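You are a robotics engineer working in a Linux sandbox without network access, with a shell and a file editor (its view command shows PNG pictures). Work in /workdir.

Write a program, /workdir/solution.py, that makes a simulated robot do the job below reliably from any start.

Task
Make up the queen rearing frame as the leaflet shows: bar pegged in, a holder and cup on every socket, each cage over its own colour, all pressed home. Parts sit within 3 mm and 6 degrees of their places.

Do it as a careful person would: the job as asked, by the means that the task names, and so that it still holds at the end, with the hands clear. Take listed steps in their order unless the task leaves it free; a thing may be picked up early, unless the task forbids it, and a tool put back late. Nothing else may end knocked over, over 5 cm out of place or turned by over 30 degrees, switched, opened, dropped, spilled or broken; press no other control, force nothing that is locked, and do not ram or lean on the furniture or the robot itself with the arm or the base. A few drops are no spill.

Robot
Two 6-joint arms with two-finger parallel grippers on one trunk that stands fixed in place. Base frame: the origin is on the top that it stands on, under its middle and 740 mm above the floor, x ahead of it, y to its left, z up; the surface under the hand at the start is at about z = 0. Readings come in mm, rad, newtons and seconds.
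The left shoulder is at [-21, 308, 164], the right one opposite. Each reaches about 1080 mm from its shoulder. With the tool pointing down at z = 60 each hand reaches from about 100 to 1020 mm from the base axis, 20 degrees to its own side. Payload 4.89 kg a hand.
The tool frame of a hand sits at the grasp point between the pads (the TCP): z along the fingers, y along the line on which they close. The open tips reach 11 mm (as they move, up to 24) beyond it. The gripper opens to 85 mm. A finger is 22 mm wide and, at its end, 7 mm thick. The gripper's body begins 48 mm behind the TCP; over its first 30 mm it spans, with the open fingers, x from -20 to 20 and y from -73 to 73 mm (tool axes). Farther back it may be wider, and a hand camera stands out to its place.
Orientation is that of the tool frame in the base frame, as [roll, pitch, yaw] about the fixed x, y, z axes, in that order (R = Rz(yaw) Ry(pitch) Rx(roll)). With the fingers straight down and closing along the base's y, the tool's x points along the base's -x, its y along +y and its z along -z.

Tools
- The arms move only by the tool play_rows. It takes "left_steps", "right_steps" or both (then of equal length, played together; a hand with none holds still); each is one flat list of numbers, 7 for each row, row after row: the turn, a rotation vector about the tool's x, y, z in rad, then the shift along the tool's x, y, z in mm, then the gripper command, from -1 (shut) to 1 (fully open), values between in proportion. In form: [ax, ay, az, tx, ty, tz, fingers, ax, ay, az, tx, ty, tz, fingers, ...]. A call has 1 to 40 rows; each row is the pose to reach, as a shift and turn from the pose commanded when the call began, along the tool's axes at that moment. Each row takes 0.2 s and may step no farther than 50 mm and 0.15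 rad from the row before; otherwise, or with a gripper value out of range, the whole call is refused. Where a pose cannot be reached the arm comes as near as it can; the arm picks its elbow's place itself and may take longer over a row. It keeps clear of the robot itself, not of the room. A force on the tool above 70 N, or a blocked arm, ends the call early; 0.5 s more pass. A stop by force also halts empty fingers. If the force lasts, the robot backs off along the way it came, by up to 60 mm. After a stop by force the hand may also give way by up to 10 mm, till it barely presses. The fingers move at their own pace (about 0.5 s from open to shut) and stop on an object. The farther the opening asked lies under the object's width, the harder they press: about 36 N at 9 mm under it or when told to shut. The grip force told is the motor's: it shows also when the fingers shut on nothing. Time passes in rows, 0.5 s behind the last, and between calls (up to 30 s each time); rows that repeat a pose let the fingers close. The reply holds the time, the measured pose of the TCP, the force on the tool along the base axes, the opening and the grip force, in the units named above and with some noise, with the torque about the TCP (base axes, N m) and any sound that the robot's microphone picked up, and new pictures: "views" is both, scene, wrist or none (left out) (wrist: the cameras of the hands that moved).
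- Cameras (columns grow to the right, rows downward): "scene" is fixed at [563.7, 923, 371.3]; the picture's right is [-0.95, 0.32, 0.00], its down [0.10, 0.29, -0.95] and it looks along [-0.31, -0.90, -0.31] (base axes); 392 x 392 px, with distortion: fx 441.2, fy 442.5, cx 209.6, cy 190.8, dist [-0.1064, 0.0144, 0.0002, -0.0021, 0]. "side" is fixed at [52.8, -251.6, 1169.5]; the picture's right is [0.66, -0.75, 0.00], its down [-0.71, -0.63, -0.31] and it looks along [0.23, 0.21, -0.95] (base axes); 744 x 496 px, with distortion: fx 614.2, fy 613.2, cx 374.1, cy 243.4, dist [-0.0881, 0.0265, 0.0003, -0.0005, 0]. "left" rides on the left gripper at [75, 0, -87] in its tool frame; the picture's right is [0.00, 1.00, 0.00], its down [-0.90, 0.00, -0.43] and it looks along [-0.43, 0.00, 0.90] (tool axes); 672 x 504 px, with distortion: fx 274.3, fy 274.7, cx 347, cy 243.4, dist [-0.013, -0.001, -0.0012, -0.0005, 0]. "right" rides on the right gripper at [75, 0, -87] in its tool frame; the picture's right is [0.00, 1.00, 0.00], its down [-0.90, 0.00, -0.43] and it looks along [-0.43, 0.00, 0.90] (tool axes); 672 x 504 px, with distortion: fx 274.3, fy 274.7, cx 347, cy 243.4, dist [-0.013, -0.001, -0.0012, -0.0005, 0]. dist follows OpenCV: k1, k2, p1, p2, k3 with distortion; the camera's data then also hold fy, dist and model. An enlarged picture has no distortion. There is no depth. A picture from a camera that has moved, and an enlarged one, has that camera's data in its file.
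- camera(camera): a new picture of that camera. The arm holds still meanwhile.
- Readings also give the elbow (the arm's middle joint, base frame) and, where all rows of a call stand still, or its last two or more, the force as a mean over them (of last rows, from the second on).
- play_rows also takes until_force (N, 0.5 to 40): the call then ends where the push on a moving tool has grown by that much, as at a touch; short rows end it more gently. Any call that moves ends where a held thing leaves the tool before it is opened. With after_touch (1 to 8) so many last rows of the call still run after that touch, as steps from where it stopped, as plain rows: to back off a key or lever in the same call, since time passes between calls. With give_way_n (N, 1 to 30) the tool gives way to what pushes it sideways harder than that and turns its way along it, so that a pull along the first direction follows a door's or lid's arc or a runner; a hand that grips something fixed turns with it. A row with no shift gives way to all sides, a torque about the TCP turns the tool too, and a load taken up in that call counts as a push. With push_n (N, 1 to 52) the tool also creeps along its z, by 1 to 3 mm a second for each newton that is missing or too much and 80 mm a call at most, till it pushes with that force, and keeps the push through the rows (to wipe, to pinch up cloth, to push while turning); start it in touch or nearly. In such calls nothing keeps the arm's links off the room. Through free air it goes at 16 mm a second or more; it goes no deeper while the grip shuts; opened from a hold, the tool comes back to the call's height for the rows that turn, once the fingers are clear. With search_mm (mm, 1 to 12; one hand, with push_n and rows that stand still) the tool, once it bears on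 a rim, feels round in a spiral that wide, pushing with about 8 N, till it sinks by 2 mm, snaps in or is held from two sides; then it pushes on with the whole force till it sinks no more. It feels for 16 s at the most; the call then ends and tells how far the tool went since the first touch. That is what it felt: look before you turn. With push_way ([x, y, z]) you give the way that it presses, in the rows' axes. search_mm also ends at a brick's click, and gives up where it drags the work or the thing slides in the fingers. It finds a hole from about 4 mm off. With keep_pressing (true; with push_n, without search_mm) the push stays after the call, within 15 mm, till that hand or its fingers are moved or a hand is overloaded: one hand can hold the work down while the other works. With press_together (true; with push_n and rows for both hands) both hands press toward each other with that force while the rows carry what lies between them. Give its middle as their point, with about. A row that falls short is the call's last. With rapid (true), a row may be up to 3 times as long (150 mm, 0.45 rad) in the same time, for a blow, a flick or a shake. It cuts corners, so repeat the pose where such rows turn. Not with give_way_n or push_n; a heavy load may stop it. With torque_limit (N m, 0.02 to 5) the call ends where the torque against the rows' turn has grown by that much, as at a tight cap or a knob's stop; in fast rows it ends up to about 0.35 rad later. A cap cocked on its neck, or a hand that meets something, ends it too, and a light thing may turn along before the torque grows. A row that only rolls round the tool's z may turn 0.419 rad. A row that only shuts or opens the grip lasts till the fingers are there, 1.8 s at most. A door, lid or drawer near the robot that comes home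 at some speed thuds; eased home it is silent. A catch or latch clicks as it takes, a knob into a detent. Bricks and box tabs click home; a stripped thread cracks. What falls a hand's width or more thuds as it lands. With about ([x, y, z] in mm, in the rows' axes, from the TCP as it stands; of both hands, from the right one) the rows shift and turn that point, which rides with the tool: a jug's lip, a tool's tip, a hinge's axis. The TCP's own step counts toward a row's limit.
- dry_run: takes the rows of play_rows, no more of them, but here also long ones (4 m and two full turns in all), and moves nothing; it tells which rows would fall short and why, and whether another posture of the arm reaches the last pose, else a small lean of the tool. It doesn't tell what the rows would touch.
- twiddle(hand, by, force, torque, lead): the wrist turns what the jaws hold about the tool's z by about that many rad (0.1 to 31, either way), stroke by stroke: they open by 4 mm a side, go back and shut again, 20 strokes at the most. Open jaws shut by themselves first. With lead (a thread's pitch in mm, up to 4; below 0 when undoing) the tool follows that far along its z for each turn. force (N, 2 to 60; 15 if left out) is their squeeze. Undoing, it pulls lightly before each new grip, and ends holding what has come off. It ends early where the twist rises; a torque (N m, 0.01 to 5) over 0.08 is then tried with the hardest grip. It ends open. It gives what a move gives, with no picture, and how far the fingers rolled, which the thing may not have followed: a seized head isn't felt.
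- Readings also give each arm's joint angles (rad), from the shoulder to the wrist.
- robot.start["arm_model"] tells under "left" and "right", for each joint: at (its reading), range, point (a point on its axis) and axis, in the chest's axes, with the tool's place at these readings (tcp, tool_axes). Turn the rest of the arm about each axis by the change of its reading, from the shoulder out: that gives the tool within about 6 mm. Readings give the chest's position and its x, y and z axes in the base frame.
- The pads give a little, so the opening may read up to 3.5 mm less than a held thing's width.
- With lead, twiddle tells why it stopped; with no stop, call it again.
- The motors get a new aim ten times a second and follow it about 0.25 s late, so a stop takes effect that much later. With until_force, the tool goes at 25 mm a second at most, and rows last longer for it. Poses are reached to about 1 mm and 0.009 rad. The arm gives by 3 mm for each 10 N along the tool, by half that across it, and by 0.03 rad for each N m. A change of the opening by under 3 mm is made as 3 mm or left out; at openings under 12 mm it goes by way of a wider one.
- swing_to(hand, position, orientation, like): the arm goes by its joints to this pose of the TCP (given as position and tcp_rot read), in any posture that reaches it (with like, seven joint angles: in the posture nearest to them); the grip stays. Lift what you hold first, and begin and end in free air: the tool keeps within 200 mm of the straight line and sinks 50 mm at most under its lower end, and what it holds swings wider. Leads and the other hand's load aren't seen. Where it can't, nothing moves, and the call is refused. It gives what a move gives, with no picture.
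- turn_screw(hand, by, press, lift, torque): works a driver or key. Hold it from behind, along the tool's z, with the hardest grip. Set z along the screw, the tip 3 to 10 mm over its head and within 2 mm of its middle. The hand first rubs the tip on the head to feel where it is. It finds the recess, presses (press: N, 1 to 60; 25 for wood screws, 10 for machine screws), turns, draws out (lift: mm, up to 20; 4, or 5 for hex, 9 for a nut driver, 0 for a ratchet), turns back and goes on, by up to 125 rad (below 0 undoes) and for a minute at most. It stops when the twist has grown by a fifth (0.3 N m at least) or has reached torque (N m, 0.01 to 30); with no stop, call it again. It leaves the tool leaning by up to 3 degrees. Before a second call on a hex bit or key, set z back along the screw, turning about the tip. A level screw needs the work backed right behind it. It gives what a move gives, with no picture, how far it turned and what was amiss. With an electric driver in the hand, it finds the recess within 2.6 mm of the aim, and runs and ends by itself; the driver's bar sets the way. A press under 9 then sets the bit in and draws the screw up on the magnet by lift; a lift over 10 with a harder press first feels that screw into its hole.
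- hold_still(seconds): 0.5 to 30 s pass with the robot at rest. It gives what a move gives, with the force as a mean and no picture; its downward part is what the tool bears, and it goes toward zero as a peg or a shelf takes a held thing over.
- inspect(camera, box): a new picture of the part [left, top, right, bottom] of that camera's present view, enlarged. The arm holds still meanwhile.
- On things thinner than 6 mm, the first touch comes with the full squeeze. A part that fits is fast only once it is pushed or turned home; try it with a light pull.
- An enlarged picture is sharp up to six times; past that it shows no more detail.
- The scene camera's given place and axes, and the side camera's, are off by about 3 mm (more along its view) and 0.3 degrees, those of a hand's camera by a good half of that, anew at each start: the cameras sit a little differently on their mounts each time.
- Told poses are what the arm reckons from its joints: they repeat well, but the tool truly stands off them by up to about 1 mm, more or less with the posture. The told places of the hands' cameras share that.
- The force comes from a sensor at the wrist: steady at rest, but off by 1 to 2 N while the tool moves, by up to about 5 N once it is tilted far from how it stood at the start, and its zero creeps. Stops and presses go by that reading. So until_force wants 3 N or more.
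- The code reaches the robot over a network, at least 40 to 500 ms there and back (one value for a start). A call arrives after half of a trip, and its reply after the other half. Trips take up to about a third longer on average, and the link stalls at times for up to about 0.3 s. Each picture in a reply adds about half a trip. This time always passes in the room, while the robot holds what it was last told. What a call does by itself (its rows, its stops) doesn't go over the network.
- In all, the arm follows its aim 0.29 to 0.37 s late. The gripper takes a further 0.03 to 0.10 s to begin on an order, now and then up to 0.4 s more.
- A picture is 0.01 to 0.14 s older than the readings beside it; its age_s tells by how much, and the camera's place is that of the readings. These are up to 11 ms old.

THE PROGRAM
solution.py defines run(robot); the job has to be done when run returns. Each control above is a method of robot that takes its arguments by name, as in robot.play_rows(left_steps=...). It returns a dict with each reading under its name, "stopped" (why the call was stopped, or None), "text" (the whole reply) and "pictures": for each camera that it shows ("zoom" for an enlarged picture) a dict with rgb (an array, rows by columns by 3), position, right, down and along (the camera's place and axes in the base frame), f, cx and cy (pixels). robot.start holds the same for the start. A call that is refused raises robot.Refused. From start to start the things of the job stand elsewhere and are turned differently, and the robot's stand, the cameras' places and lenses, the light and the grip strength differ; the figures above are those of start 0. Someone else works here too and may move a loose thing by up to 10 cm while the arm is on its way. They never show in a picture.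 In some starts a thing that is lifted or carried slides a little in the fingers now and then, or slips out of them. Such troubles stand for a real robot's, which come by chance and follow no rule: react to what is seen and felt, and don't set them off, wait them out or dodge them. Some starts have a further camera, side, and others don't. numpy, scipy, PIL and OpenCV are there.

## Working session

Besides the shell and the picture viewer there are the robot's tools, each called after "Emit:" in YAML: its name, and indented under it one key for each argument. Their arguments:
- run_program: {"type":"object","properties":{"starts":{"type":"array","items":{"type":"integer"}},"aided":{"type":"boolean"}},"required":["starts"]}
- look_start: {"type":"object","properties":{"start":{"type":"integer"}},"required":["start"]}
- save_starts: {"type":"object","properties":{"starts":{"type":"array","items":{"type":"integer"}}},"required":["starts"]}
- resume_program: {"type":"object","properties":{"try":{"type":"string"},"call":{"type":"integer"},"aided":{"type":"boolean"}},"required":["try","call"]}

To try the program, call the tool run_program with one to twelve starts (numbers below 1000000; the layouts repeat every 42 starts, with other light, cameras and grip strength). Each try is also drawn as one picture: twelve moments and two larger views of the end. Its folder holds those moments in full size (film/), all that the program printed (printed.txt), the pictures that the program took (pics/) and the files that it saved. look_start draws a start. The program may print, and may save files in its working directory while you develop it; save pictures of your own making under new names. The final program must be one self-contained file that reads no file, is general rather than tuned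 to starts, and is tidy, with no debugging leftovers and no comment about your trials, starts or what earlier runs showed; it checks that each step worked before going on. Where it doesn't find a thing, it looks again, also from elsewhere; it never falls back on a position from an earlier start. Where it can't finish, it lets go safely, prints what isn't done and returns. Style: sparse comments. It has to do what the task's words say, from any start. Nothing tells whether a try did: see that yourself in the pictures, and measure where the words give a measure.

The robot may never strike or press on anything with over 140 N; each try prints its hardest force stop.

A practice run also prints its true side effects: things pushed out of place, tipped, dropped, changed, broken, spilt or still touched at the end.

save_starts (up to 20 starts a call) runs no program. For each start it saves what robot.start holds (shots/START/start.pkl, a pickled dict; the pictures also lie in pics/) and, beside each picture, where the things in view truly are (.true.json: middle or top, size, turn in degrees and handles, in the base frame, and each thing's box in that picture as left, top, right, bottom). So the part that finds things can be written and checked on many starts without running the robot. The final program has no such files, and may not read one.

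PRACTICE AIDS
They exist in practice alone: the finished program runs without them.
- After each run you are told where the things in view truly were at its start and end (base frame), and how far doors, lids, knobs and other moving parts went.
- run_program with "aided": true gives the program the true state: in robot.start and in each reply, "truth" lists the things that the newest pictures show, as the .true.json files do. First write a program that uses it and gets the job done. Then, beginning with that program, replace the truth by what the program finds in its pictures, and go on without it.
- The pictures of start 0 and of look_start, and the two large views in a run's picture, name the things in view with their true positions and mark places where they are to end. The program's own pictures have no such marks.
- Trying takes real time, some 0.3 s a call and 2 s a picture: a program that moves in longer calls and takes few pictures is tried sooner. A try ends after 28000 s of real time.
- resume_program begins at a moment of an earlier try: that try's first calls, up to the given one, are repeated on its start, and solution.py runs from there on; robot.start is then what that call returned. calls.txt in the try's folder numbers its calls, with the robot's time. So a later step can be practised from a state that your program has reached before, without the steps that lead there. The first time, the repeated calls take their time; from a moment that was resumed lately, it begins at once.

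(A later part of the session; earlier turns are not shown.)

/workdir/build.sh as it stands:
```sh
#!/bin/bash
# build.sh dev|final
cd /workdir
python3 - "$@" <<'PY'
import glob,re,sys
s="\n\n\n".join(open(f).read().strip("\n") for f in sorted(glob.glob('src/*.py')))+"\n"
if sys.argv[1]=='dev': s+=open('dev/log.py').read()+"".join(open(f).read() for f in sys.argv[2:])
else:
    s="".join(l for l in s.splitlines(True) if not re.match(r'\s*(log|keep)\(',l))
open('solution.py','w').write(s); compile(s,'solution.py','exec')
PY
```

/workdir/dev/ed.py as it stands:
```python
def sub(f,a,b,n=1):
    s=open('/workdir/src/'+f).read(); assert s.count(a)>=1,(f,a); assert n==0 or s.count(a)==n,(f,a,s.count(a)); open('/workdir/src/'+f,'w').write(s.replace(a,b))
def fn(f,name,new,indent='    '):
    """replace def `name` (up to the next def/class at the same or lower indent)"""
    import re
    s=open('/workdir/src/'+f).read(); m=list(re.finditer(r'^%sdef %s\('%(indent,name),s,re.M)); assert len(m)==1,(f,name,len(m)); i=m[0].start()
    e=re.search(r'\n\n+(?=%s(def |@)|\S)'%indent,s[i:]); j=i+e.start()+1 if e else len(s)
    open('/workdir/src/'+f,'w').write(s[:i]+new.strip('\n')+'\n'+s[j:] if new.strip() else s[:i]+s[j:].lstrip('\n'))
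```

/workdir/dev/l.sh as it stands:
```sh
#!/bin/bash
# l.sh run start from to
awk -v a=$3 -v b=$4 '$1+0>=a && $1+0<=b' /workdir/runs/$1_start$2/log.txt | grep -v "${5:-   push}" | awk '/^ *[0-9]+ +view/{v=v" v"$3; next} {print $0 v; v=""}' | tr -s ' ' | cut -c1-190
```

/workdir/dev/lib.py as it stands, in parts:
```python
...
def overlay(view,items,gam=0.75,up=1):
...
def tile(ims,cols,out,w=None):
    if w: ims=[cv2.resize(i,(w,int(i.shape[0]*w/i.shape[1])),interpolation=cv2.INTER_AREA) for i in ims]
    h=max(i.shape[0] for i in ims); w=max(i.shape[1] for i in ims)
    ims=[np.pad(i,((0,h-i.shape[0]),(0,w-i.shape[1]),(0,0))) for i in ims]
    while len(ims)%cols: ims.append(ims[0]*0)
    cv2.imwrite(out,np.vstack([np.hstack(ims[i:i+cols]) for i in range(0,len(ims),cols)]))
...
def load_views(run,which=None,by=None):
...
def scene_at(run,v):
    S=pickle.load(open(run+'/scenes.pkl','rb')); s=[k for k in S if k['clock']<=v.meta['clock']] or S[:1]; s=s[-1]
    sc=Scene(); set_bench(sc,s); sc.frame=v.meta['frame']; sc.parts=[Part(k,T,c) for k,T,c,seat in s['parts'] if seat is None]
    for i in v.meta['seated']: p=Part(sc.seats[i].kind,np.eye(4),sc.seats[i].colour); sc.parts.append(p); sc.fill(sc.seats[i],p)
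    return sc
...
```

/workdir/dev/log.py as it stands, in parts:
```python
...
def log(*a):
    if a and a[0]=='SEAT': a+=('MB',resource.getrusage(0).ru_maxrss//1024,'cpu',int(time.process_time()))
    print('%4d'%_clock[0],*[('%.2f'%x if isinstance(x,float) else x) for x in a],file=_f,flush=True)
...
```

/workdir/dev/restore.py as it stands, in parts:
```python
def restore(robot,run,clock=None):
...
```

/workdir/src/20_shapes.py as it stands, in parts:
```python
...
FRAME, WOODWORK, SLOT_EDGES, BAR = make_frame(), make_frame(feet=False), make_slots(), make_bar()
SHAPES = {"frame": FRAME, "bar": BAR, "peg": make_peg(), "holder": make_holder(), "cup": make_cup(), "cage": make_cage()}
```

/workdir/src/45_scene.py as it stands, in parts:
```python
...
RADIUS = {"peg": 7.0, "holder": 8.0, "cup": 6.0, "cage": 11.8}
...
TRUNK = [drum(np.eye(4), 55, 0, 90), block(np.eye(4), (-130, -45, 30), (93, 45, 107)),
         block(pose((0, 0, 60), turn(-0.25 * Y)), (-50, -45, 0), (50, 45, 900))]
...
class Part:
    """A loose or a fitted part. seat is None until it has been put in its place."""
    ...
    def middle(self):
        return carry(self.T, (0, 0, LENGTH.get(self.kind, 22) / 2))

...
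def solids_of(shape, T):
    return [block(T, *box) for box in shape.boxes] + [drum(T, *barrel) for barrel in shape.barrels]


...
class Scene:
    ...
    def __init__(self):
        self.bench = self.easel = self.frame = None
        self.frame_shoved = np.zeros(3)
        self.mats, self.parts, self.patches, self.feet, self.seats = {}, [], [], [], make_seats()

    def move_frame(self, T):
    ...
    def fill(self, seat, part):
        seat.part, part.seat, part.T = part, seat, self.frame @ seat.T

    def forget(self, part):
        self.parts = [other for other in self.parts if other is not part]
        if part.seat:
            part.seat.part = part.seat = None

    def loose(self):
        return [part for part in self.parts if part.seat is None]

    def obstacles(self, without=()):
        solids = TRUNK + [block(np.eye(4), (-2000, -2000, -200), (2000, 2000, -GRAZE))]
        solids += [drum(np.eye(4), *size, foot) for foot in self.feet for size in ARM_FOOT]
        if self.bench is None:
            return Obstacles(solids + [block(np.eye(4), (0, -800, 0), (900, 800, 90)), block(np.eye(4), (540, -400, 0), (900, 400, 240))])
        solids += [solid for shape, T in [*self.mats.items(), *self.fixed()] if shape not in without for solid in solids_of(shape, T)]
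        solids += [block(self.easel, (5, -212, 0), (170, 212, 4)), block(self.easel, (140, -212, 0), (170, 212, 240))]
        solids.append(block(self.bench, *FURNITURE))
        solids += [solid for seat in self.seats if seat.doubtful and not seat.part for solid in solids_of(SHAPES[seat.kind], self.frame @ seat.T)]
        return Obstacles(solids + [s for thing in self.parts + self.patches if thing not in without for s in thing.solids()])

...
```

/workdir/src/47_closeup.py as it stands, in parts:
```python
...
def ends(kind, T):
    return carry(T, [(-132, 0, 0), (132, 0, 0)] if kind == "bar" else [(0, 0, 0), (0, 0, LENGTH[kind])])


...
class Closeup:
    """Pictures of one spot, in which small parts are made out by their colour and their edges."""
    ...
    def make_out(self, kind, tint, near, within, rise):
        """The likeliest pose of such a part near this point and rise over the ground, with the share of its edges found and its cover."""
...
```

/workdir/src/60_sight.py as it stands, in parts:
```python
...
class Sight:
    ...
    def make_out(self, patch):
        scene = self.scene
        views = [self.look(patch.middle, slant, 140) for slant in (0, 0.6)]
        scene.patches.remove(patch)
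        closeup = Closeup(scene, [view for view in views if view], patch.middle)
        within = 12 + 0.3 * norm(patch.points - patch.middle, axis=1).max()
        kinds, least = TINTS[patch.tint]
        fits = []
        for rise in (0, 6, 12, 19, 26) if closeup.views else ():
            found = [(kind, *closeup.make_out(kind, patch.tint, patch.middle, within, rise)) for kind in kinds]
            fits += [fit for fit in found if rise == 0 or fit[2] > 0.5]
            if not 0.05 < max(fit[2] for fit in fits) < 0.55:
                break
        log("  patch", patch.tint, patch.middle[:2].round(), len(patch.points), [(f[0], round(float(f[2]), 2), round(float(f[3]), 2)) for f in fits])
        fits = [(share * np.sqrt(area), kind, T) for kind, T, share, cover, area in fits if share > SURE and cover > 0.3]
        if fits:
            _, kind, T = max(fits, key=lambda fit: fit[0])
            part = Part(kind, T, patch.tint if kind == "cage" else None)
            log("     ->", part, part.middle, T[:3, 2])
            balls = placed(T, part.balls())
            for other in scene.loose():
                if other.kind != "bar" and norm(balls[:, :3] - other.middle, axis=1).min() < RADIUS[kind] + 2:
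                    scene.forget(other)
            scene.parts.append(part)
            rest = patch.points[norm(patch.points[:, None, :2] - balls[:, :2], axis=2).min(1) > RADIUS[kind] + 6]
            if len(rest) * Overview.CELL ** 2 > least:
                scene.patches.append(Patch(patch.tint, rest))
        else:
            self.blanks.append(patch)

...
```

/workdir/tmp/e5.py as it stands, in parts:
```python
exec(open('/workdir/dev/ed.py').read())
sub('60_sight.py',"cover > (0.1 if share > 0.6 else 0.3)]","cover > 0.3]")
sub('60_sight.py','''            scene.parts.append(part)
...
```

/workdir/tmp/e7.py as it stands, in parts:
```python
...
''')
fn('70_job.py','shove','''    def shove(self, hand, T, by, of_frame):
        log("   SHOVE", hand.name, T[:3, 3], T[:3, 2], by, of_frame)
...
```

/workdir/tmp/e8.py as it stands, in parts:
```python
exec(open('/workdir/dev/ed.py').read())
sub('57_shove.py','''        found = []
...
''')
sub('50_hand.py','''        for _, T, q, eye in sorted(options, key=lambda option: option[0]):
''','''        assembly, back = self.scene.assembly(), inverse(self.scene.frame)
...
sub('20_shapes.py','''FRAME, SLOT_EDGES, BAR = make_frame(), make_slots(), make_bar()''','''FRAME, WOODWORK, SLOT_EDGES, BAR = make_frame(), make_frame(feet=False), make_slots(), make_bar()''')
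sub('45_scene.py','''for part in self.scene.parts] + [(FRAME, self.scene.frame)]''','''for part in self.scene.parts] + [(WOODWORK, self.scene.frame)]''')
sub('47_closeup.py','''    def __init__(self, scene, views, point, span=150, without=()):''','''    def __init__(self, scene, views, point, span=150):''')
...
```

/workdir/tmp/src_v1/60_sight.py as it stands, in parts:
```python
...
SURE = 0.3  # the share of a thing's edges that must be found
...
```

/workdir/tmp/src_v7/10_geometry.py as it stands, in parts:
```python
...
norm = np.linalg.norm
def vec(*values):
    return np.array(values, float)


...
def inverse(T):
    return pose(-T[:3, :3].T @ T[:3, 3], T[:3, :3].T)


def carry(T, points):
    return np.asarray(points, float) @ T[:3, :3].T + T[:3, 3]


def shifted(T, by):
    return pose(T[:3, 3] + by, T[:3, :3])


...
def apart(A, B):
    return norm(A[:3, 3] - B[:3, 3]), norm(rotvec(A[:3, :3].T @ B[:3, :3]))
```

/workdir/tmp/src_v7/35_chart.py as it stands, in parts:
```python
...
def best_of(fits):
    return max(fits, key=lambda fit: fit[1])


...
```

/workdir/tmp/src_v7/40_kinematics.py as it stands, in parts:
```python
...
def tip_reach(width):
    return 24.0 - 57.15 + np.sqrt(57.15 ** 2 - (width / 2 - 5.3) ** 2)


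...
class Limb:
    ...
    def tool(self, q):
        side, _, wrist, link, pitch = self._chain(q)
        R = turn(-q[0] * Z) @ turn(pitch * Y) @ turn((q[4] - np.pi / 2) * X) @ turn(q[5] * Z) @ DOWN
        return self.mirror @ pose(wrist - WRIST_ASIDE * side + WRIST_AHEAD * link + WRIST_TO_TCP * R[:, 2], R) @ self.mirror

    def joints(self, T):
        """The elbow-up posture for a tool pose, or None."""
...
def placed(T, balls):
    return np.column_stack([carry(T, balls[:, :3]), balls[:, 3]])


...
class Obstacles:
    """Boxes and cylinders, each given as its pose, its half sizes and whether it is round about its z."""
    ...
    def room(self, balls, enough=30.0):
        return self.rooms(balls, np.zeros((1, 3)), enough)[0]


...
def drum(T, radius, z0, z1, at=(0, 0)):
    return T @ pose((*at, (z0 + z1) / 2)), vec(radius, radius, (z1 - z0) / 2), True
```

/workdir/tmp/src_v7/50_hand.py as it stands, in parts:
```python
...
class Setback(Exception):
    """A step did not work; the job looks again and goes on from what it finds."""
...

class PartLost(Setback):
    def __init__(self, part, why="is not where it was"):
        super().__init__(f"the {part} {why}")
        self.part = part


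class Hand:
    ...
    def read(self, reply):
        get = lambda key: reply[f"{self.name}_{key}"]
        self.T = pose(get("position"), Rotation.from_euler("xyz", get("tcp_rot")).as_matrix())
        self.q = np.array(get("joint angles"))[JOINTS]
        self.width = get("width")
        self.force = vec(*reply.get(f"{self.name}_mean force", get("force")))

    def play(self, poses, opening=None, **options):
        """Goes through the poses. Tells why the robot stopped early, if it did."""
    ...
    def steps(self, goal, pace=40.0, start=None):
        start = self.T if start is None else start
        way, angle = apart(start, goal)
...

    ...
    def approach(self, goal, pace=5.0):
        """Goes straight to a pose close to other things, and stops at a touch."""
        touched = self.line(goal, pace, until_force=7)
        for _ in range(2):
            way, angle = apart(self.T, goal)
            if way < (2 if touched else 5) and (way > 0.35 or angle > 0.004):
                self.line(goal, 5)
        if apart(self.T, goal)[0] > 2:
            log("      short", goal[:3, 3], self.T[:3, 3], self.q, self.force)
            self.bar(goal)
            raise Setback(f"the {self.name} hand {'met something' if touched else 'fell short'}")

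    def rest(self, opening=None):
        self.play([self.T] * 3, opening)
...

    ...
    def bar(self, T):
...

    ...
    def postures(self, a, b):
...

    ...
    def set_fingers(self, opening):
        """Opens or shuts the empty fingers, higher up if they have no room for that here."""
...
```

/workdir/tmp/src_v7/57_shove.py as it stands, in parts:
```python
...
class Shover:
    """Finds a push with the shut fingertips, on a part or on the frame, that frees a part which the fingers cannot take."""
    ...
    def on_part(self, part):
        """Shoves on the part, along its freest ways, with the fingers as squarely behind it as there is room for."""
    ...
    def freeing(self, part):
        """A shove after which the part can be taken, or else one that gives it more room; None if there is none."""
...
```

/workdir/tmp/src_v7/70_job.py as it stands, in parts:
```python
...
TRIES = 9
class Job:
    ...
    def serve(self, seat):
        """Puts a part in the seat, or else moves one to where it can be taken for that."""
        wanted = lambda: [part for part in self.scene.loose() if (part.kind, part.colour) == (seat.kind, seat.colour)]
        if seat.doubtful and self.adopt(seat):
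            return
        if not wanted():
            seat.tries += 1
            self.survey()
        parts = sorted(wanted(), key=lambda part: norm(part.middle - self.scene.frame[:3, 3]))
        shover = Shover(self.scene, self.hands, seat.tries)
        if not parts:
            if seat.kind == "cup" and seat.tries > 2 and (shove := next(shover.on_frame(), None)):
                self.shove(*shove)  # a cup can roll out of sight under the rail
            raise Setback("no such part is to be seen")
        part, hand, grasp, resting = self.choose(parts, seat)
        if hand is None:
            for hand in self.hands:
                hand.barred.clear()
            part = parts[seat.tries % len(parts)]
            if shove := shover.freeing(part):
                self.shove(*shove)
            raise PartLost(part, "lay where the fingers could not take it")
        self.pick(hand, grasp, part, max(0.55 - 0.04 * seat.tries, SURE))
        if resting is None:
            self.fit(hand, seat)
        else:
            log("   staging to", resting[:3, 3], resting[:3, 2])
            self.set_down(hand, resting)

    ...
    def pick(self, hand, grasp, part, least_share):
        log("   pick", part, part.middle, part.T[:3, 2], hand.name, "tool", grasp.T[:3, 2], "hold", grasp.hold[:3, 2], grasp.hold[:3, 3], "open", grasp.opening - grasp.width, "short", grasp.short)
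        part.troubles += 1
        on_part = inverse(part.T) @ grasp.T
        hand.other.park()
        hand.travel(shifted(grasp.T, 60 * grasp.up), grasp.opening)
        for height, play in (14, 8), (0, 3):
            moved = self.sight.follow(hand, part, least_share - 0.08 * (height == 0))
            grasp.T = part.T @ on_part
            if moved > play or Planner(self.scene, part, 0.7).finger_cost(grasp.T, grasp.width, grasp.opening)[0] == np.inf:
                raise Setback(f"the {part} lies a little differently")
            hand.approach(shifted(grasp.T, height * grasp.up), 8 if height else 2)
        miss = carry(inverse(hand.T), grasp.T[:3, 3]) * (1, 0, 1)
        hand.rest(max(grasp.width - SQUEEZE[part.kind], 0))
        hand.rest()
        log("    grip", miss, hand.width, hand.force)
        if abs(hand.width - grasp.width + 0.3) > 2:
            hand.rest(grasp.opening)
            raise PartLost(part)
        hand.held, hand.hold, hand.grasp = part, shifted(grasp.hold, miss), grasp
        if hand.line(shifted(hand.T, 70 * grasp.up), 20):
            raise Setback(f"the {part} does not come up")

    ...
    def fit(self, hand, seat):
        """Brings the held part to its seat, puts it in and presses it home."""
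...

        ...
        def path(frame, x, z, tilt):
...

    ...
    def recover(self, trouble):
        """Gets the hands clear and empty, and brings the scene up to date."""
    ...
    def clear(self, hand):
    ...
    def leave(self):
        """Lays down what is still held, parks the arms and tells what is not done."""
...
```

```bash
cd /workdir; cat > tmp/e.py <<'E'
exec(open('/workdir/dev/ed.py').read())
fn('50_hand.py','travel','''    def way_to(self, goal):
        """Tool poses, a row apart, along a free way to the goal."""
        q = self.limb.joints(goal)
        route = q is not None and (self.route(q, 0, 18) or self.route(q, 60, 14) or self.route(q, 120, 8))
        if not route:
            self.bar(goal)
            raise Setback(f"no free way for the {self.name} arm")
        fine = [self.limb.tool(p) for a, b in zip(route, route[1:]) for p in self.postures(a, b)]
        poses = [self.T]
        for T, after in zip(fine, fine[1:]):
            way, angle = apart(poses[-1], after)
            if way > 45 or angle > 0.135:
                poses.append(T)
        return poses[1:] + self.steps(goal, start=poses[-1]) + [goal]

    def travel(self, goal, opening=None):
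        """Takes the tool to a pose in free air, by a planned way."""
        if opening is not None:
            self.set_fingers(opening)
        for _ in range(2):
            if stopped := self.play(self.way_to(goal)):
                raise Setback(f"the {self.name} arm did not arrive: {stopped}")
            if apart(self.T, goal)[0] > 1.5:
                self.rest()
            way, angle = apart(self.T, goal)
            if way < 5 and angle < 0.03:
                return
            log("      short", goal[:3, 3], self.T[:3, 3], self.q)
        self.bar(goal)
        raise Setback(f"the {self.name} arm fell short")
''')
sub('50_hand.py','''class PartLost(Setback):''','''class Touched(Setback):
    pass


class PartLost(Setback):''')
sub('50_hand.py','''            raise Setback(f"the {self.name} hand {'met something' if touched else 'fell short'}")''','''            raise Touched(f"the {self.name} hand met something") if touched else Setback(f"the {self.name} hand fell short")''')
sub('70_job.py','''            hand.approach(shifted(grasp.T, height * grasp.up), 8 if height else 2)
''','''            try:
                hand.approach(shifted(grasp.T, height * grasp.up), 8 if height else 2)
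            except Touched:
                tips = carry(hand.T, [(0, side * (hand.width + 7) / 2, tip_reach(hand.width)) for side in (1, -1)])
                self.scene.bumps += [drum(np.eye(4), 3, 0, tip[2], tip[:2]) for tip in tips]
                raise
''')
sub('70_job.py','''        hand.held, hand.hold, hand.grasp = part, shifted(grasp.hold, miss), grasp
''','''        hand.held, hand.hold, hand.grasp = part, shifted(grasp.hold, miss), grasp
        self.scene.bumps.clear()
''')
sub('70_job.py','''            for hand in self.hands:
                hand.barred.clear()
            part = parts[seat.tries % len(parts)]
            if shove := shover.freeing(part):
                self.shove(*shove)
''','''            part = parts[seat.tries % len(parts)]
            shove = shover.freeing(part)
            for hindrances in [self.scene.bumps] + [hand.barred for hand in self.hands]:
                hindrances.clear()
            if shove:
                self.shove(*shove)
''')
sub('45_scene.py','''        self.frame_shoved = np.zeros(3)
''','''        self.frame_shoved = np.zeros(3)
        self.bumps = []  # where the fingers have met something that was not seen
''')
sub('45_scene.py','''        solids = TRUNK + [block''','''        solids = TRUNK + self.bumps + [block''')
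E
python3 tmp/e.py; sed -n '/def way_to/,/def parked/p' src/50_hand.py; cat src/40_kinematics.py; ls dev; cat dev/restore.py
```

```text
    def way_to(self, goal):
        """Tool poses, a row apart, along a free way to the goal."""
        q = self.limb.joints(goal)
        route = q is not None and (self.route(q, 0, 18) or self.route(q, 60, 14) or self.route(q, 120, 8))
        if not route:
            self.bar(goal)
            raise Setback(f"no free way for the {self.name} arm")
        fine = [self.limb.tool(p) for a, b in zip(route, route[1:]) for p in self.postures(a, b)]
        poses = [self.T]
        for T, after in zip(fine, fine[1:]):
            way, angle = apart(poses[-1], after)
            if way > 45 or angle > 0.135:
                poses.append(T)
        return poses[1:] + self.steps(goal, start=poses[-1]) + [goal]

    def travel(self, goal, opening=None):
        """Takes the tool to a pose in free air, by a planned way."""
        if opening is not None:
            self.set_fingers(opening)
        for _ in range(2):
            if stopped := self.play(self.way_to(goal)):
                raise Setback(f"the {self.name} arm did not arrive: {stopped}")
            if apart(self.T, goal)[0] > 1.5:
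                self.rest()
            way, angle = apart(self.T, goal)
            if way < 5 and angle < 0.03:
                return
            log("      short", goal[:3, 3], self.T[:3, 3], self.q)
        self.bar(goal)
        raise Setback(f"the {self.name} arm fell short")

    @property
    def parked(self):
DOWN = np.diag([-1.0, 1.0, -1.0])
MIRROR = np.diag([1.0, -1.0, 1.0, 1.0])
UPPER_ARM, FOREARM, WRIST_ASIDE, WRIST_AHEAD, WRIST_TO_TCP = 425.0, 392.2, 134.0, 100.0, 242.0
JOINTS = [0, 1, 3, 4, 5, 6]


def tip_reach(width):
    return 24.0 - 57.15 + np.sqrt(57.15 ** 2 - (width / 2 - 5.3) ** 2)


def grid(xs, ys, zs, radius):
    return np.array([(*p, radius) for p in itertools.product(xs, ys, zs)], float)


def rod(a, b, radius, pitch=25.0):
    n = int(norm(np.subtract(b, a)) / pitch) + 2
    return np.column_stack([np.linspace(a, b, n), np.full(n, radius)])


@functools.lru_cache(200)
def finger_balls(width):
    """Points on both fingers in the tool frame, each with the room that it needs."""
    y, tip = width / 2, tip_reach(width)
    across = np.linspace(-11, 11, 7)
    finger = np.vstack([
        grid(across, (y, y + 3.5, y + 7), (tip,), 0),
        grid(across[::2], (y, y + 7), tip - vec(3.5, 7, 11, 15, 20, 26, 32, 38), 0),
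        grid((-7.5, 0, 7.5), (y + 13,), tip - vec(7, 13, 20, 28, 36), 0.5),
        grid((-9, 9), (y + 8, y + 17, y + 26), (tip - 48,), 9),
        *[rod((x, y + 26, tip - 50), (x, 57 + y / 7, -74 - y / 4), 10, 12) for x in (-8, 8)]])
    return np.vstack([finger, finger * (1, -1, 1, 1)])


BODY_BALLS = np.vstack([
    grid((0,), (-24, 0, 24), (-66, -86), 25),
    grid((-24, 24), (-14, 14), (-108,), 18), grid((0,), (-24, 24), (-108,), 22),
    rod((0, 0, -130), (0, 0, -255), 46),
    grid((-47,), (-8, 8), (-91, -104, -118), 16),
    grid((80,), (-5, 5), (-103,), 26), rod((45, 0, -120), (65, 0, -110), 14, 10)])
FINGER_ZONE = np.vstack([grid((0,), (-35, 35), (-45,), 30), grid((0,), (-15, 15), (0,), 25)])


def hand_shape(width):
    """What of a hand can hide things from its own camera."""
    s, y, tip = Shape(1.0), width / 2, tip_reach(width)
    s.box((-19, -44, -100), (19, 44, -54))
    for side in (1, -1):
        s.box((-11.5, side * (y - 0.2), tip - 39), (11.5, side * (y + 8), tip + 0.5))
        s.box((-9, side * y, tip - 39), (9, side * (y + 14), tip - 6))
        s.box((-17, side * (y + 1), tip - 56), (17, side * (y + 34), tip - 38))
        s.box((-20.5, side * min(y + 1.3, 15), -95), (20.5, side * 76, tip - 52))
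    return s


class Limb:
    """An arm's geometry. The right arm is worked out as the left one's mirror image."""

    def __init__(self, model, chest):
        foot = vec(*model["point"][0]) + chest
        self.mirror = np.eye(4) if foot[1] > 0 else MIRROR
        self.shoulder = carry(self.mirror, foot)
        self.low, self.high = np.array(model["range"])[JOINTS].T

    def within_limits(self, q, margin=0.06):
        return bool((q > self.low + margin).all() and (q < self.high - margin).all())

    def _chain(self, q):
        ahead = heading(-q[0])
        side, pitch = vec(-ahead[1], ahead[0], 0), q[1] + q[2] - q[3]
        elbow = self.shoulder + UPPER_ARM * (np.sin(q[1]) * ahead + np.cos(q[1]) * Z)
        wrist = elbow + FOREARM * (np.sin(q[1] + q[2]) * ahead + np.cos(q[1] + q[2]) * Z)
        return side, elbow, wrist, np.cos(pitch) * ahead - np.sin(pitch) * Z, pitch

    def tool(self, q):
        side, _, wrist, link, pitch = self._chain(q)
        R = turn(-q[0] * Z) @ turn(pitch * Y) @ turn((q[4] - np.pi / 2) * X) @ turn(q[5] * Z) @ DOWN
        return self.mirror @ pose(wrist - WRIST_ASIDE * side + WRIST_AHEAD * link + WRIST_TO_TCP * R[:, 2], R) @ self.mirror

    def joints(self, T):
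        """The elbow-up posture for a tool pose, or None."""
        T = self.mirror @ T @ self.mirror
        d = T[:3, 3] - WRIST_TO_TCP * T[:3, 2] - self.shoulder
        out = np.hypot(d[0], d[1])
        if out < WRIST_ASIDE + 30:
            return None
        azimuth = bearing(d) + np.arcsin(WRIST_ASIDE / out)
        M = turn(-azimuth * Z) @ T[:3, :3] @ DOWN
        lean, pitch = np.arcsin(np.clip(-M[1, 2], -1, 1)), np.arctan2(M[0, 2], M[2, 2])
        r, z = np.sqrt(out ** 2 - WRIST_ASIDE ** 2) - WRIST_AHEAD * np.cos(pitch), d[2] + WRIST_AHEAD * np.sin(pitch)
        bend = (r * r + z * z - UPPER_ARM ** 2 - FOREARM ** 2) / (2 * UPPER_ARM * FOREARM)
        if not -1 < bend < 0.96 or abs(lean) > 1.2 or r < 20:
            return None
        elbow = np.arccos(bend)
        lift = np.arctan2(r, z) - np.arctan2(FOREARM * np.sin(elbow), UPPER_ARM + FOREARM * np.cos(elbow))
        q = vec(-azimuth, lift, elbow, lift + elbow - pitch, lean + np.pi / 2, np.arctan2(M[1, 0], M[1, 1]))
        return q if self.within_limits(q) else None

    def balls(self, q):
        """Balls that cover the shoulder with the upper arm, the forearm, and the wrist."""
        side, elbow, wrist, link, _ = self._chain(q)
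        hub, cross = self.shoulder, wrist - WRIST_ASIDE * side
        parts = ([rod(hub, hub - 155 * side, 64), rod(hub - 138 * side, elbow - 138 * side, 52, 35), rod(elbow - 155 * side, elbow, 64)],
                 [rod(elbow - 7 * side, wrist - 7 * side + 30 * unit(wrist - elbow), 44, 35)],
                 [rod(wrist + 12 * side, cross, 46), rod(cross - 20 * link, cross + WRIST_AHEAD * link, 46)])
        return [np.vstack(p) @ self.mirror for p in parts]


def placed(T, balls):
    return np.column_stack([carry(T, balls[:, :3]), balls[:, 3]])


def gap(a, b):
    return (norm(a[:, None, :3] - b[:, :3], axis=2) - a[:, 3:] - b[:, 3]).min()


class Obstacles:
    """Boxes and cylinders, each given as its pose, its half sizes and whether it is round about its z."""

    def __init__(self, solids):
        self.centres = np.array([T[:3, 3] for T, _, _ in solids])
        self.axes = np.array([T[:3, :3] for T, _, _ in solids])
        self.halves = np.array([half for _, half, _ in solids], float)
        self.round = np.array([is_round for _, _, is_round in solids])

    def distances(self, points, which):
        local = np.abs((points - self.centres[which, None]) @ self.axes[which])
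        is_round, halves = self.round[which], self.halves[which, None]
        local[is_round, :, 0] = np.hypot(local[is_round, :, 0], local[is_round, :, 1])
        local -= halves
        local[is_round, :, 1] = -1e3
        return norm(local.clip(0), axis=2) + local.max(2).clip(None, 0)

    def rooms(self, balls, shifts, enough):
        """The room left round the balls at each of these shifts."""
        points = (balls[:, :3] + shifts[:, None]).reshape(-1, 3)
        middle = (points.min(0) + points.max(0)) / 2
        span = norm(points - middle, axis=1).max() + balls[:, 3].max()
        near = np.flatnonzero(self.distances(middle[None], np.arange(len(self.round)))[:, 0] < span + enough)
        if not len(near):
            return np.full(len(shifts), enough)
        batches = np.array_split(near, min(len(near), 1 + len(near) * len(points) // 50000))
        nearest = functools.reduce(np.minimum, (self.distances(points, batch).min(0) for batch in batches))
        return (nearest.reshape(len(shifts), -1) - balls[:, 3]).min(1).clip(None, enough)

    def room(self, balls, enough=30.0):
        return self.rooms(balls, np.zeros((1, 3)), enough)[0]


def block(T, low, high):
    return T @ pose(np.add(low, high) / 2), np.subtract(high, low) / 2, False


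def drum(T, radius, z0, z1, at=(0, 0)):
    return T @ pose((*at, (z0 + z1) / 2)), vec(radius, radius, (z1 - z0) / 2), True


base0.py
e1.py
e10.py
e11.py
e12.py
e2.py
e3.py
e4.py
e40.py
e41.py
e42.py
e43.py
e44.py
e45.py
e5.py
e6.py
e7.py
e8.py
e9.py
ecommon.py
ed.py
l.sh
lib.py
log.py
mont.py
rec.py
rect.py
restore.py
resume.py
show.py
spy.py
sum.py
def restore(robot,run,clock=None):
    clock=clock or robot.start['clock']
    job=Job(robot); sc=job.scene; run='/workdir/runs/'+run
    S=pickle.load(open(run+'/scenes.pkl','rb')); V=[m for m in pickle.load(open(run+'/views.pkl','rb')) if m['clock']<=clock+1]
    s=([k for k in S if k['clock']<=clock+4] or S[:1])[-1]
    sc.bench,sc.easel,sc.mats,sc.frame=s['bench'],s['easel'],dict(zip(MATS,s['mats'])),V[-1]['frame']
    for h in job.hands: h.mount=[m for m in V if m['hand']==h.name][-1]['mount']
    for i in V[-1]['seated']: p=Part(sc.seats[i].kind,np.eye(4),sc.seats[i].colour); sc.parts.append(p); sc.fill(sc.seats[i],p)
    job.stock=[Part(k,T,c) for k,T,c,seat in s['parts'] if seat is None]
    job.sight.surveys=1
    return job
```

```bash
cd /workdir; grep -n -E "SETBACK|SEAT|-> cup" runs/049_start89/log.txt | sed -n 14,60p | cut -c1-160; cat dev/e45.py
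```

```text
364:1035 SEAT the holder on yellow 1 MB 265 cpu 126
388:1102 SEAT the holder on yellow 2 MB 265 cpu 135
419:1191 SEAT the holder on white 1 MB 265 cpu 140
445:1269 SEAT the holder on white 2 MB 265 cpu 149
474:1352 SEAT the cup on blue 1 MB 265 cpu 153
483:1389 SETBACK the cup is not in the fingers
489:1402      -> cup [374.1 -28.3   5.7] [-0.9  0.4 -0. ]
490:1402 SEAT the cup on blue 2 MB 265 cpu 160
530:1499 SEAT the cup on green 1 MB 265 cpu 170
567:1586 SEAT the cup on red 1 MB 265 cpu 179
606:1690 SEAT the cup on yellow 1 MB 265 cpu 189
644:1786 SEAT the cup on white 1 MB 265 cpu 200
648:1786 SETBACK the cup lay where the fingers could not take it
657:1811      -> cup [374.1 -27.8   5.7] [-0.9  0.4 -0. ]
658:1811 SEAT the cup on white 2 MB 265 cpu 211
662:1811 SETBACK the cup lay where the fingers could not take it
674:1852      -> cup [374.3 -28.1   5.8] [-0.9  0.4 -0. ]
681:1883 SEAT the cup on white 3 MB 265 cpu 227
685:1883 SETBACK the cup lay where the fingers could not take it
691:1897      -> cup [374.6 -28.4   5.8] [-0.9  0.4  0. ]
701:1936 SEAT the cup on white 4 MB 265 cpu 238
705:1936 SETBACK the cup lay where the fingers could not take it
711:1953      -> cup [374.1 -28.6   6.1] [-0.9  0.4 -0. ]
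712:1953 SEAT the cup on white 5 MB 265 cpu 243
716:1953 SETBACK the cup lay where the fingers could not take it
722:1969      -> cup [374.1 -28.1   5.3] [-0.9  0.4  0. ]
723:1969 SEAT the cup on white 6 MB 265 cpu 249
727:1969 SETBACK the cup lay where the fingers could not take it
733:1984      -> cup [374.  -28.3   5.4] [-0.9  0.4 -0. ]
734:1984 SEAT the cup on white 7 MB 265 cpu 254
738:1984 SETBACK the cup lay where the fingers could not take it
744:2000      -> cup [374.  -28.    5.5] [-0.9  0.4 -0. ]
745:2000 SEAT the cup on white 8 MB 265 cpu 260
749:2000 SETBACK the cup lay where the fingers could not take it
755:2016      -> cup [373.9 -28.1   5.1] [-0.9  0.4 -0. ]
756:2016 SEAT the cup on white 9 MB 265 cpu 265
760:2016 SETBACK the cup lay where the fingers could not take it
766:2032      -> cup [373.9 -28.4   5.7] [-0.9  0.3 -0. ]
767:2032 SEAT the cage on blue 1 MB 265 cpu 270
800:2132 SEAT the cage on green 1 MB 265 cpu 279
830:2224 SEAT the cage on red 1 MB 265 cpu 288
859:2318 SEAT the cage on yellow 1 MB 265 cpu 298
885:2406 SEAT the cage on yellow 2 MB 265 cpu 314
def truth(robot,name):
    r=robot.camera(camera='side'); return [(t['centre'],t.get('tilt'),t.get('turn',t.get('yaw'))) for t in r.get('truth',[]) if t['name']==name]
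def run(robot):
    job=restore(robot,RUN,294); sc=job.scene; sc.parts+=[p for p in job.stock if p.kind!='bar']; seat=sc.seats[0]
    job.sight.rescan(vec(420,250,0))
    for i in range(5):
        try:
            if seat.part: break
            seat.tries=1; job.serve(seat)
        except Setback as e: log('SETBACK',e); job.recover(e)
        log('TRUE',truth(robot,'cell bar'))
RUN='041_start29'
```

```bash
cd /workdir; grep -E " 178[3-8]\.[0-9]" runs/049_start89/calls.txt; cat > dev/e46.py <<'E'
def run(robot):
    job=restore(robot,RUN,1786); sc=job.scene
    s=sc.seats[11]
    if not s.part: p=Part('cup',np.eye(4)); sc.parts.append(p); sc.fill(s,p)
    sc.parts+=[p for p in job.stock if p.kind=='cage' or norm(p.middle[:2]-(374,-28))<8]
    log([(str(p),p.middle) for p in sc.loose()],[s.name for s in sc.seats if not s.part])
    seat=sc.seats[12]
    while not seat.part and seat.tries<TRIES:
        seat.tries+=1; log('SEAT',seat.name,seat.tries)
        try: job.serve(seat)
        except Setback as e: log('SETBACK',e); job.recover(e)
    job.leave()
RUN='049_start89'
E
./build.sh dev dev/e46.py
```

```text
885 1784.5 s play_rows
886 1786.6 s play_rows
```

Emit:
resume_program:
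  try: "049_start89"
  call: 886

```text
start 89: the program crashed; ended at 1787 s after 0 calls; force stops 0; side effects: none; picture: runs/050_start89/film.png
truly, at the start (base frame, mm): rearing frame middle [374.0, 2.0, 41.0], turned -150.0 degrees; cell bar middle [462.0, 345.0, 19.0], turned -91.0 degrees; locking peg middle [405.0, 407.0, 15.0], turned -6.0 degrees; locking peg middle [340.0, 490.0, 15.0], turned 42.0 degrees; cell cup middle [401.0, -242.0, 17.0], turned -135.0 degrees; cell cup middle [389.0, -403.0, 17.0], turned 172.0 degrees; cell cup middle [393.0, -372.0, 17.0], turned 54.0 degrees; cell cup middle [342.0, -259.0, 17.0], turned -25.0 degrees; cell cup middle [340.0, -201.0, 17.0], turned -90.0 degrees; cup holder middle [207.0, 348.0, 8.0], turned 75.0 degrees; queen cage middle [527.0, -386.0, 20.0], turned -14.0 degrees; cup holder middle [213.0, 458.0, 11.0], turned 166.0 degrees; queen cage middle [385.0, -312.0, 20.0], turned -175.0 degrees; cup holder middle [243.0, 153.0, 8.0], turned -133.0 degrees; queen cage middle [400.0, -174.0, 20.0], turned -152.0 degrees; cup holder middle [234.0, 345.0, 16.0], turned -58.0 degrees
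truly, at the end (base frame, mm): rearing frame middle [372.0, 0.0, 41.0], turned -150.0 degrees; cell bar middle [372.0, 0.0, 61.0], turned -150.0 degrees; locking peg middle [474.0, 68.0, 66.0], turned -150.0 degrees; locking peg middle [262.0, -55.0, 66.0], turned -149.0 degrees; cell cup middle [296.0, -44.0, 88.0], turned -71.0 degrees; cell cup middle [411.0, 21.0, 88.0], turned 148.0 degrees; cell cup middle [373.0, 0.0, 88.0], turned -78.0 degrees; cell cup middle [334.0, -23.0, 88.0], turned -7.0 degrees; cell cup middle [375.0, -29.0, 6.0], turned 69.0 degrees; cup holder middle [410.0, 22.0, 76.0], turned 176.0 degrees; queen cage middle [526.0, -390.0, 19.0], turned -100.0 degrees; cup holder middle [448.0, 44.0, 76.0], turned -39.0 degrees; queen cage middle [384.0, -310.0, 20.0], turned 117.0 degrees; cup holder middle [296.0, -44.0, 76.0], turned 59.0 degrees; queen cage middle [398.0, -173.0, 20.0], turned 145.0 degrees; cup holder middle [372.0, 0.0, 76.0], turned 49.0 degrees
Traceback (most recent call last):
  File "solution.py", line 2417, in run
    job=restore(robot,RUN,1786); sc=job.scene
        ^^^^^^^
NameError: name 'restore' is not defined. Did you mean: 'resource'?
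```

```bash
cd /workdir; ./build.sh dev dev/restore.py dev/e46.py
```

```text
(no output)
```

Emit:
resume_program:
  try: "049_start89"
  call: 886

```text
start 89: the program ran to its end; ended at 2236 s after 165 calls; force stops 0; side effects: none; picture: runs/051_start89/film.png
truly, at the start (base frame, mm): rearing frame middle [374.0, 2.0, 41.0], turned -150.0 degrees; cell bar middle [462.0, 345.0, 19.0], turned -91.0 degrees; locking peg middle [405.0, 407.0, 15.0], turned -6.0 degrees; locking peg middle [340.0, 490.0, 15.0], turned 42.0 degrees; cell cup middle [401.0, -242.0, 17.0], turned -135.0 degrees; cell cup middle [389.0, -403.0, 17.0], turned 172.0 degrees; cell cup middle [393.0, -372.0, 17.0], turned 54.0 degrees; cell cup middle [342.0, -259.0, 17.0], turned -25.0 degrees; cell cup middle [340.0, -201.0, 17.0], turned -90.0 degrees; cup holder middle [207.0, 348.0, 8.0], turned 75.0 degrees; queen cage middle [527.0, -386.0, 20.0], turned -14.0 degrees; cup holder middle [213.0, 458.0, 11.0], turned 166.0 degrees; queen cage middle [385.0, -312.0, 20.0], turned -175.0 degrees; cup holder middle [243.0, 153.0, 8.0], turned -133.0 degrees; queen cage middle [400.0, -174.0, 20.0], turned -152.0 degrees; cup holder middle [234.0, 345.0, 16.0], turned -58.0 degrees
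truly, at the end (base frame, mm): rearing frame middle [350.0, 32.0, 41.0], turned -141.0 degrees; cell bar middle [351.0, 32.0, 61.0], turned -141.0 degrees; locking peg middle [440.0, 115.0, 66.0], turned -141.0 degrees; locking peg middle [251.0, -39.0, 66.0], turned -141.0 degrees; cell cup middle [283.0, -24.0, 88.0], turned -65.0 degrees; cell cup middle [385.0, 59.0, 88.0], turned 157.0 degrees; cell cup middle [351.0, 32.0, 88.0], turned -69.0 degrees; cell cup middle [316.0, 4.0, 88.0], turned 2.0 degrees; cell cup middle [419.0, 87.0, 88.0], turned 109.0 degrees; cup holder middle [385.0, 59.0, 76.0], turned -175.0 degrees; queen cage middle [526.0, -390.0, 19.0], turned -100.0 degrees; cup holder middle [419.0, 87.0, 76.0], turned -30.0 degrees; queen cage middle [384.0, -310.0, 20.0], turned 117.0 degrees; cup holder middle [282.0, -23.0, 76.0], turned 68.0 degrees; queen cage middle [398.0, -173.0, 20.0], turned 145.0 degrees; cup holder middle [351.0, 32.0, 76.0], turned 57.0 degrees
Not done: the cage on blue, the cage on green, the cage on red, the cage on yellow, the cage on white
```

```bash
cd /workdir; dev/l.sh 051 89 0 3000 push | cut -c1-220
```

```text
 0 [('red cage', array([ 399.2, -173.7, 19.8])), ('blue cage', array([ 448.9, -400.7, 19.7])), ('white cage', array([ 526.8, -385.6, 19.9])), ('yellow cage', array([ 384.5, -311.5, 19.8])), 
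 0 SEAT the cup on white 1 MB 104 cpu 0
 0 direct inf
 0 staging inf
 0 SHOVE left [412.3 -20.5 34.6] [-0.1 0.2 -1. ] [-22.7 38.9 0. ] True
1847 frame wide 2.50 0.09 [-0.6 -3.3 -0. ] 0.12 v0 v1
1847 frame wide 5 0.09 [-1.2 -5.4 -0. ] 0.14
1847 frame wide 8 0.09 [-1.6 -7.9 -0. ] 0.14
1847 frame wide 12 0.14 [ 9.8 -10.9 0. ] 0.15
1847 frame wide 4 0.14 [-2.9 -6.2 0. ] 0.15
1847 frame [-1.6 -7.9 -0. ] 0.55 0.14
1847 SETBACK the frame is not where it was
1911 survey: frame [349.8 31.8 0. ] 0.72
1926 frame [ 0.6 0.2 -0.1] -0.07 0.75 v26 v27
1926 mat [376.3 346.9 0. ] -1.54 0.63
1926 mat [ 379.8 -275.5 0. ] 0.14 0.61
1950 short [141.8 299.4 205. ] [108. 327.8 243. ] [ 0.9 -0.8 2.3 1.2 2.1 2.3] v28
1953 patch white [117. 359.] 73 [('holder', 0.0, 0.0), ('cage', 0.0, 0.0)] v29
1953 SEAT the cup on white 2 MB 259 cpu 58
1953 direct inf
1953 staging 11.47
1953 pick cup [374.1 -28.3 5.7] [-0.9 0.4 -0. ] right tool [-0.2 0.1 -1. ] hold [-1. -0. 0.3] [17.6 0. 18.2] open 9.00 short 0.00
1998 follow [-0.1 -0.3 -0. ] 0.20 0.80 v30
2005 follow [0.2 0.2 0. ] 0.10 0.78 v31
2014 grip [ 0.2 0. -0.8] 11.70 [ 0. -0.6 0.6]
2016 staging to [261.6 111.6 28. ] [ 0.2 0.1 -1. ]
2066 patch orange [260. 111.] 81 [('cup', 0.72, 0.87), ('peg', 0.0, 0.0)] v32 v33 v34 v35
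2066 -> cup [259. 110.3 5.9] [ 0.8 0.5 -0. ]
2078 patch orange [422. 124.] 16 [('cup', 0.3, 0.05), ('peg', 0.0, 0.0)] v36 v37
2090 patch orange [246. -20.] 16 [('cup', 0.35, 0.26), ('peg', 0.1, 0.2)] v38 v39
2114 patch white [302. -96.] 165 [('holder', 0.0, 0.0), ('cage', 0.0, 0.0)] v40 v41
2114 SEAT the cup on white 3 MB 259 cpu 123
2114 direct 9.34
2114 pick cup [259. 110.3 5.9] [ 0.8 0.5 -0. ] left tool [-0.7 -0.5 -0.5] hold [-0.5 0. -0.9] [-1.1 -0. 32.1] open 9.00 short 2.00
2130 follow [-0.2 0.3 -0.1] 0.40 0.80 v42
2137 follow [ 0.1 -0.2 -0.1] 0.20 0.78 v43
2147 grip [ 0.3 -0. -0.5] 11.70 [ 0.7 -0.3 1.7]
2154 in hand [ 0.2 -0. 0.4] -0.30 0.82 v44
2154 frame [-0.5 -0.2 -0.7] -0.06 0.68 v45
2163 in hand [-0.2 0.2 -0.1] -0.00 0.77 v46
2163 frame wide 2.50 0.60 [ 0.9 -1.3 -0.8] 0.63
2163 frame wide 5 0.60 [ 1.5 -0.8 -0.3] 0.61
2163 frame wide 8 0.60 [ 4.1 -3.3 -0.1] 0.40
2163 frame wide 12 0.60 [ 5. -4.5 -0.2] 0.38
2163 frame wide 4 0.60 [ 1.4 -0.8 -0.4] 0.61
2163 frame [ 1.2 -0.4 -0.3] 0.19 0.60
2196 plug [-0.9 -0.1 0.8] 0.15
2204 frame [-0.2 0.2 0.2] -0.08 0.71 v47
2204 stands [ 0.3 -0.2 0.3] [ 0.6 -0.1 0. ] 0.79
2228 PRESS cup -1.40 48.70 
```

View /workdir/runs/051_start89/film.png

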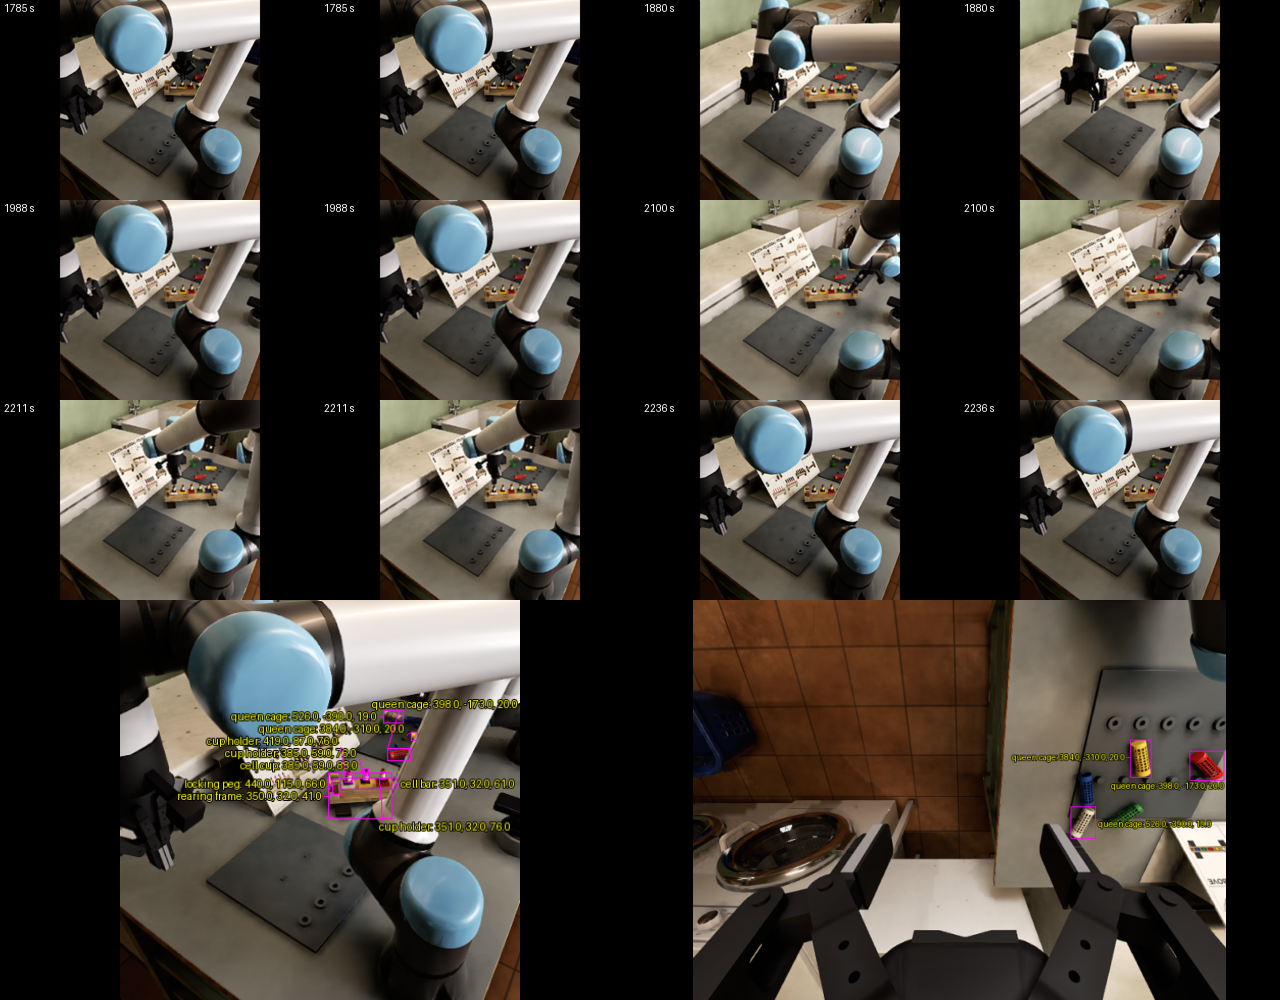

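```bash
cd /workdir; cat > tmp/t73.py <<'E'
import sys,time,re; sys.path.insert(0,'/workdir/dev')
from lib import *
run='/workdir/runs/051_start89'; ims=[]
for ns,p in (([36,37],(422,124,14)),([38,39],(246,-20,14))):
    V=load_views(run,ns); sc=scene_at(run,V[0]); c=Closeup(sc,V,vec(*p))
    T,*r=c.make_out('cup','orange',vec(*p),13,0); print(carry(inverse(sc.frame),ends('cup',T)),r)
    ims+=[overlay(v,[(SHAPES['cup'],T)],0.7) for v in V]
tile(ims,2,'tmp/a.png',500)
E
python3 tmp/t73.py
```

```text
[[-107.85  -14.59   -1.73]
 [-107.7   -14.91   15.27]] [np.float64(0.17767847513008142), np.float32(0.07972361), np.float32(13.985116)]
[[100.42 -21.46   5.57]
 [117.42 -21.5    5.84]] [np.float64(0.35432245244080623), np.float32(0.2653563), np.float32(55.715534)]
```

View /workdir/tmp/a.png

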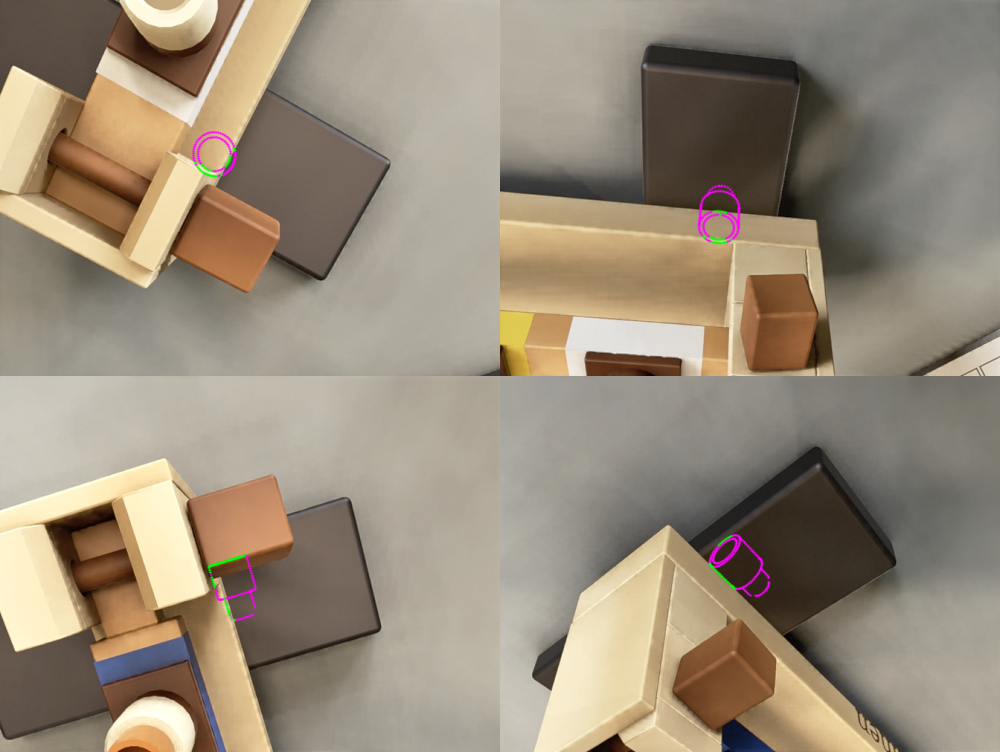

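```bash
cd /workdir; cat > tmp/e.py <<'E'
exec(open('/workdir/dev/ed.py').read())
sub('60_sight.py','''        fits = [(share * np.sqrt(area), kind, T) for kind, T, share, cover, area in fits if share > SURE and cover > 0.3]
        if fits:
            _, kind, T = max(fits, key=lambda fit: fit[0])
            part = Part(kind, T, patch.tint if kind == "cage" else None)
            log("     ->", part, part.middle, T[:3, 2])
            balls = placed(T, part.balls())
            for other in scene.loose():
                if other.kind != "bar" and norm(balls[:, :3] - other.middle, axis=1).min() < RADIUS[kind] + 2:
                    scene.forget(other)
            scene.parts.append(part)
            rest = patch.points[norm(patch.points[:, None, :2] - balls[:, :2], axis=2).min(1) > RADIUS[kind] + 6]
''','''        parts = [(Part(kind, T, patch.tint if kind == "cage" else None), share * np.sqrt(area))
                 for kind, T, share, cover, area in fits if share > SURE and cover > 0.3]
        frame = Obstacles(solids_of(FRAME, scene.frame))
        parts = [(part, score) for part, score in parts if frame.room(np.array([[*part.middle, 2]])) > 0]
        if parts:
            part = best_of(parts)[0]
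            log("     ->", part, part.middle, part.T[:3, 2])
            balls, radius = placed(part.T, part.balls()), RADIUS[part.kind]
            for other in scene.loose():
                if other.kind != "bar" and norm(balls[:, :3] - other.middle, axis=1).min() < radius + 2:
                    scene.forget(other)
            scene.parts.append(part)
            rest = patch.points[norm(patch.points[:, None, :2] - balls[:, :2], axis=2).min(1) > radius + 6]
''')
E
python3 tmp/e.py
cat > dev/e47.py <<'E'
def run(robot):
    job=restore(robot,RUN,1786); sc=job.scene
    s=sc.seats[11]
    if not s.part: p=Part('cup',np.eye(4)); sc.parts.append(p); sc.fill(s,p)
    sc.parts+=[p for p in job.stock if p.kind=='cage' or norm(p.middle[:2]-(374,-28))<8]
    for i,name in enumerate(('cup','red cage','yellow cage','cup')):
        part=next((p for p in sc.loose() if str(p)==name),None)
        if not part: continue
        sh=next(Shover(sc,job.hands,i).on_part(part),None); log('TEST',name,part.middle,sh is not None)
        try:
            if sh: job.shove(*sh); raise PartLost(part)
        except Setback as e: log('SETBACK',e); job.recover(e)
    job.leave()
RUN='049_start89'
E
./build.sh dev dev/restore.py dev/e47.py
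```

```text
(no output)
```

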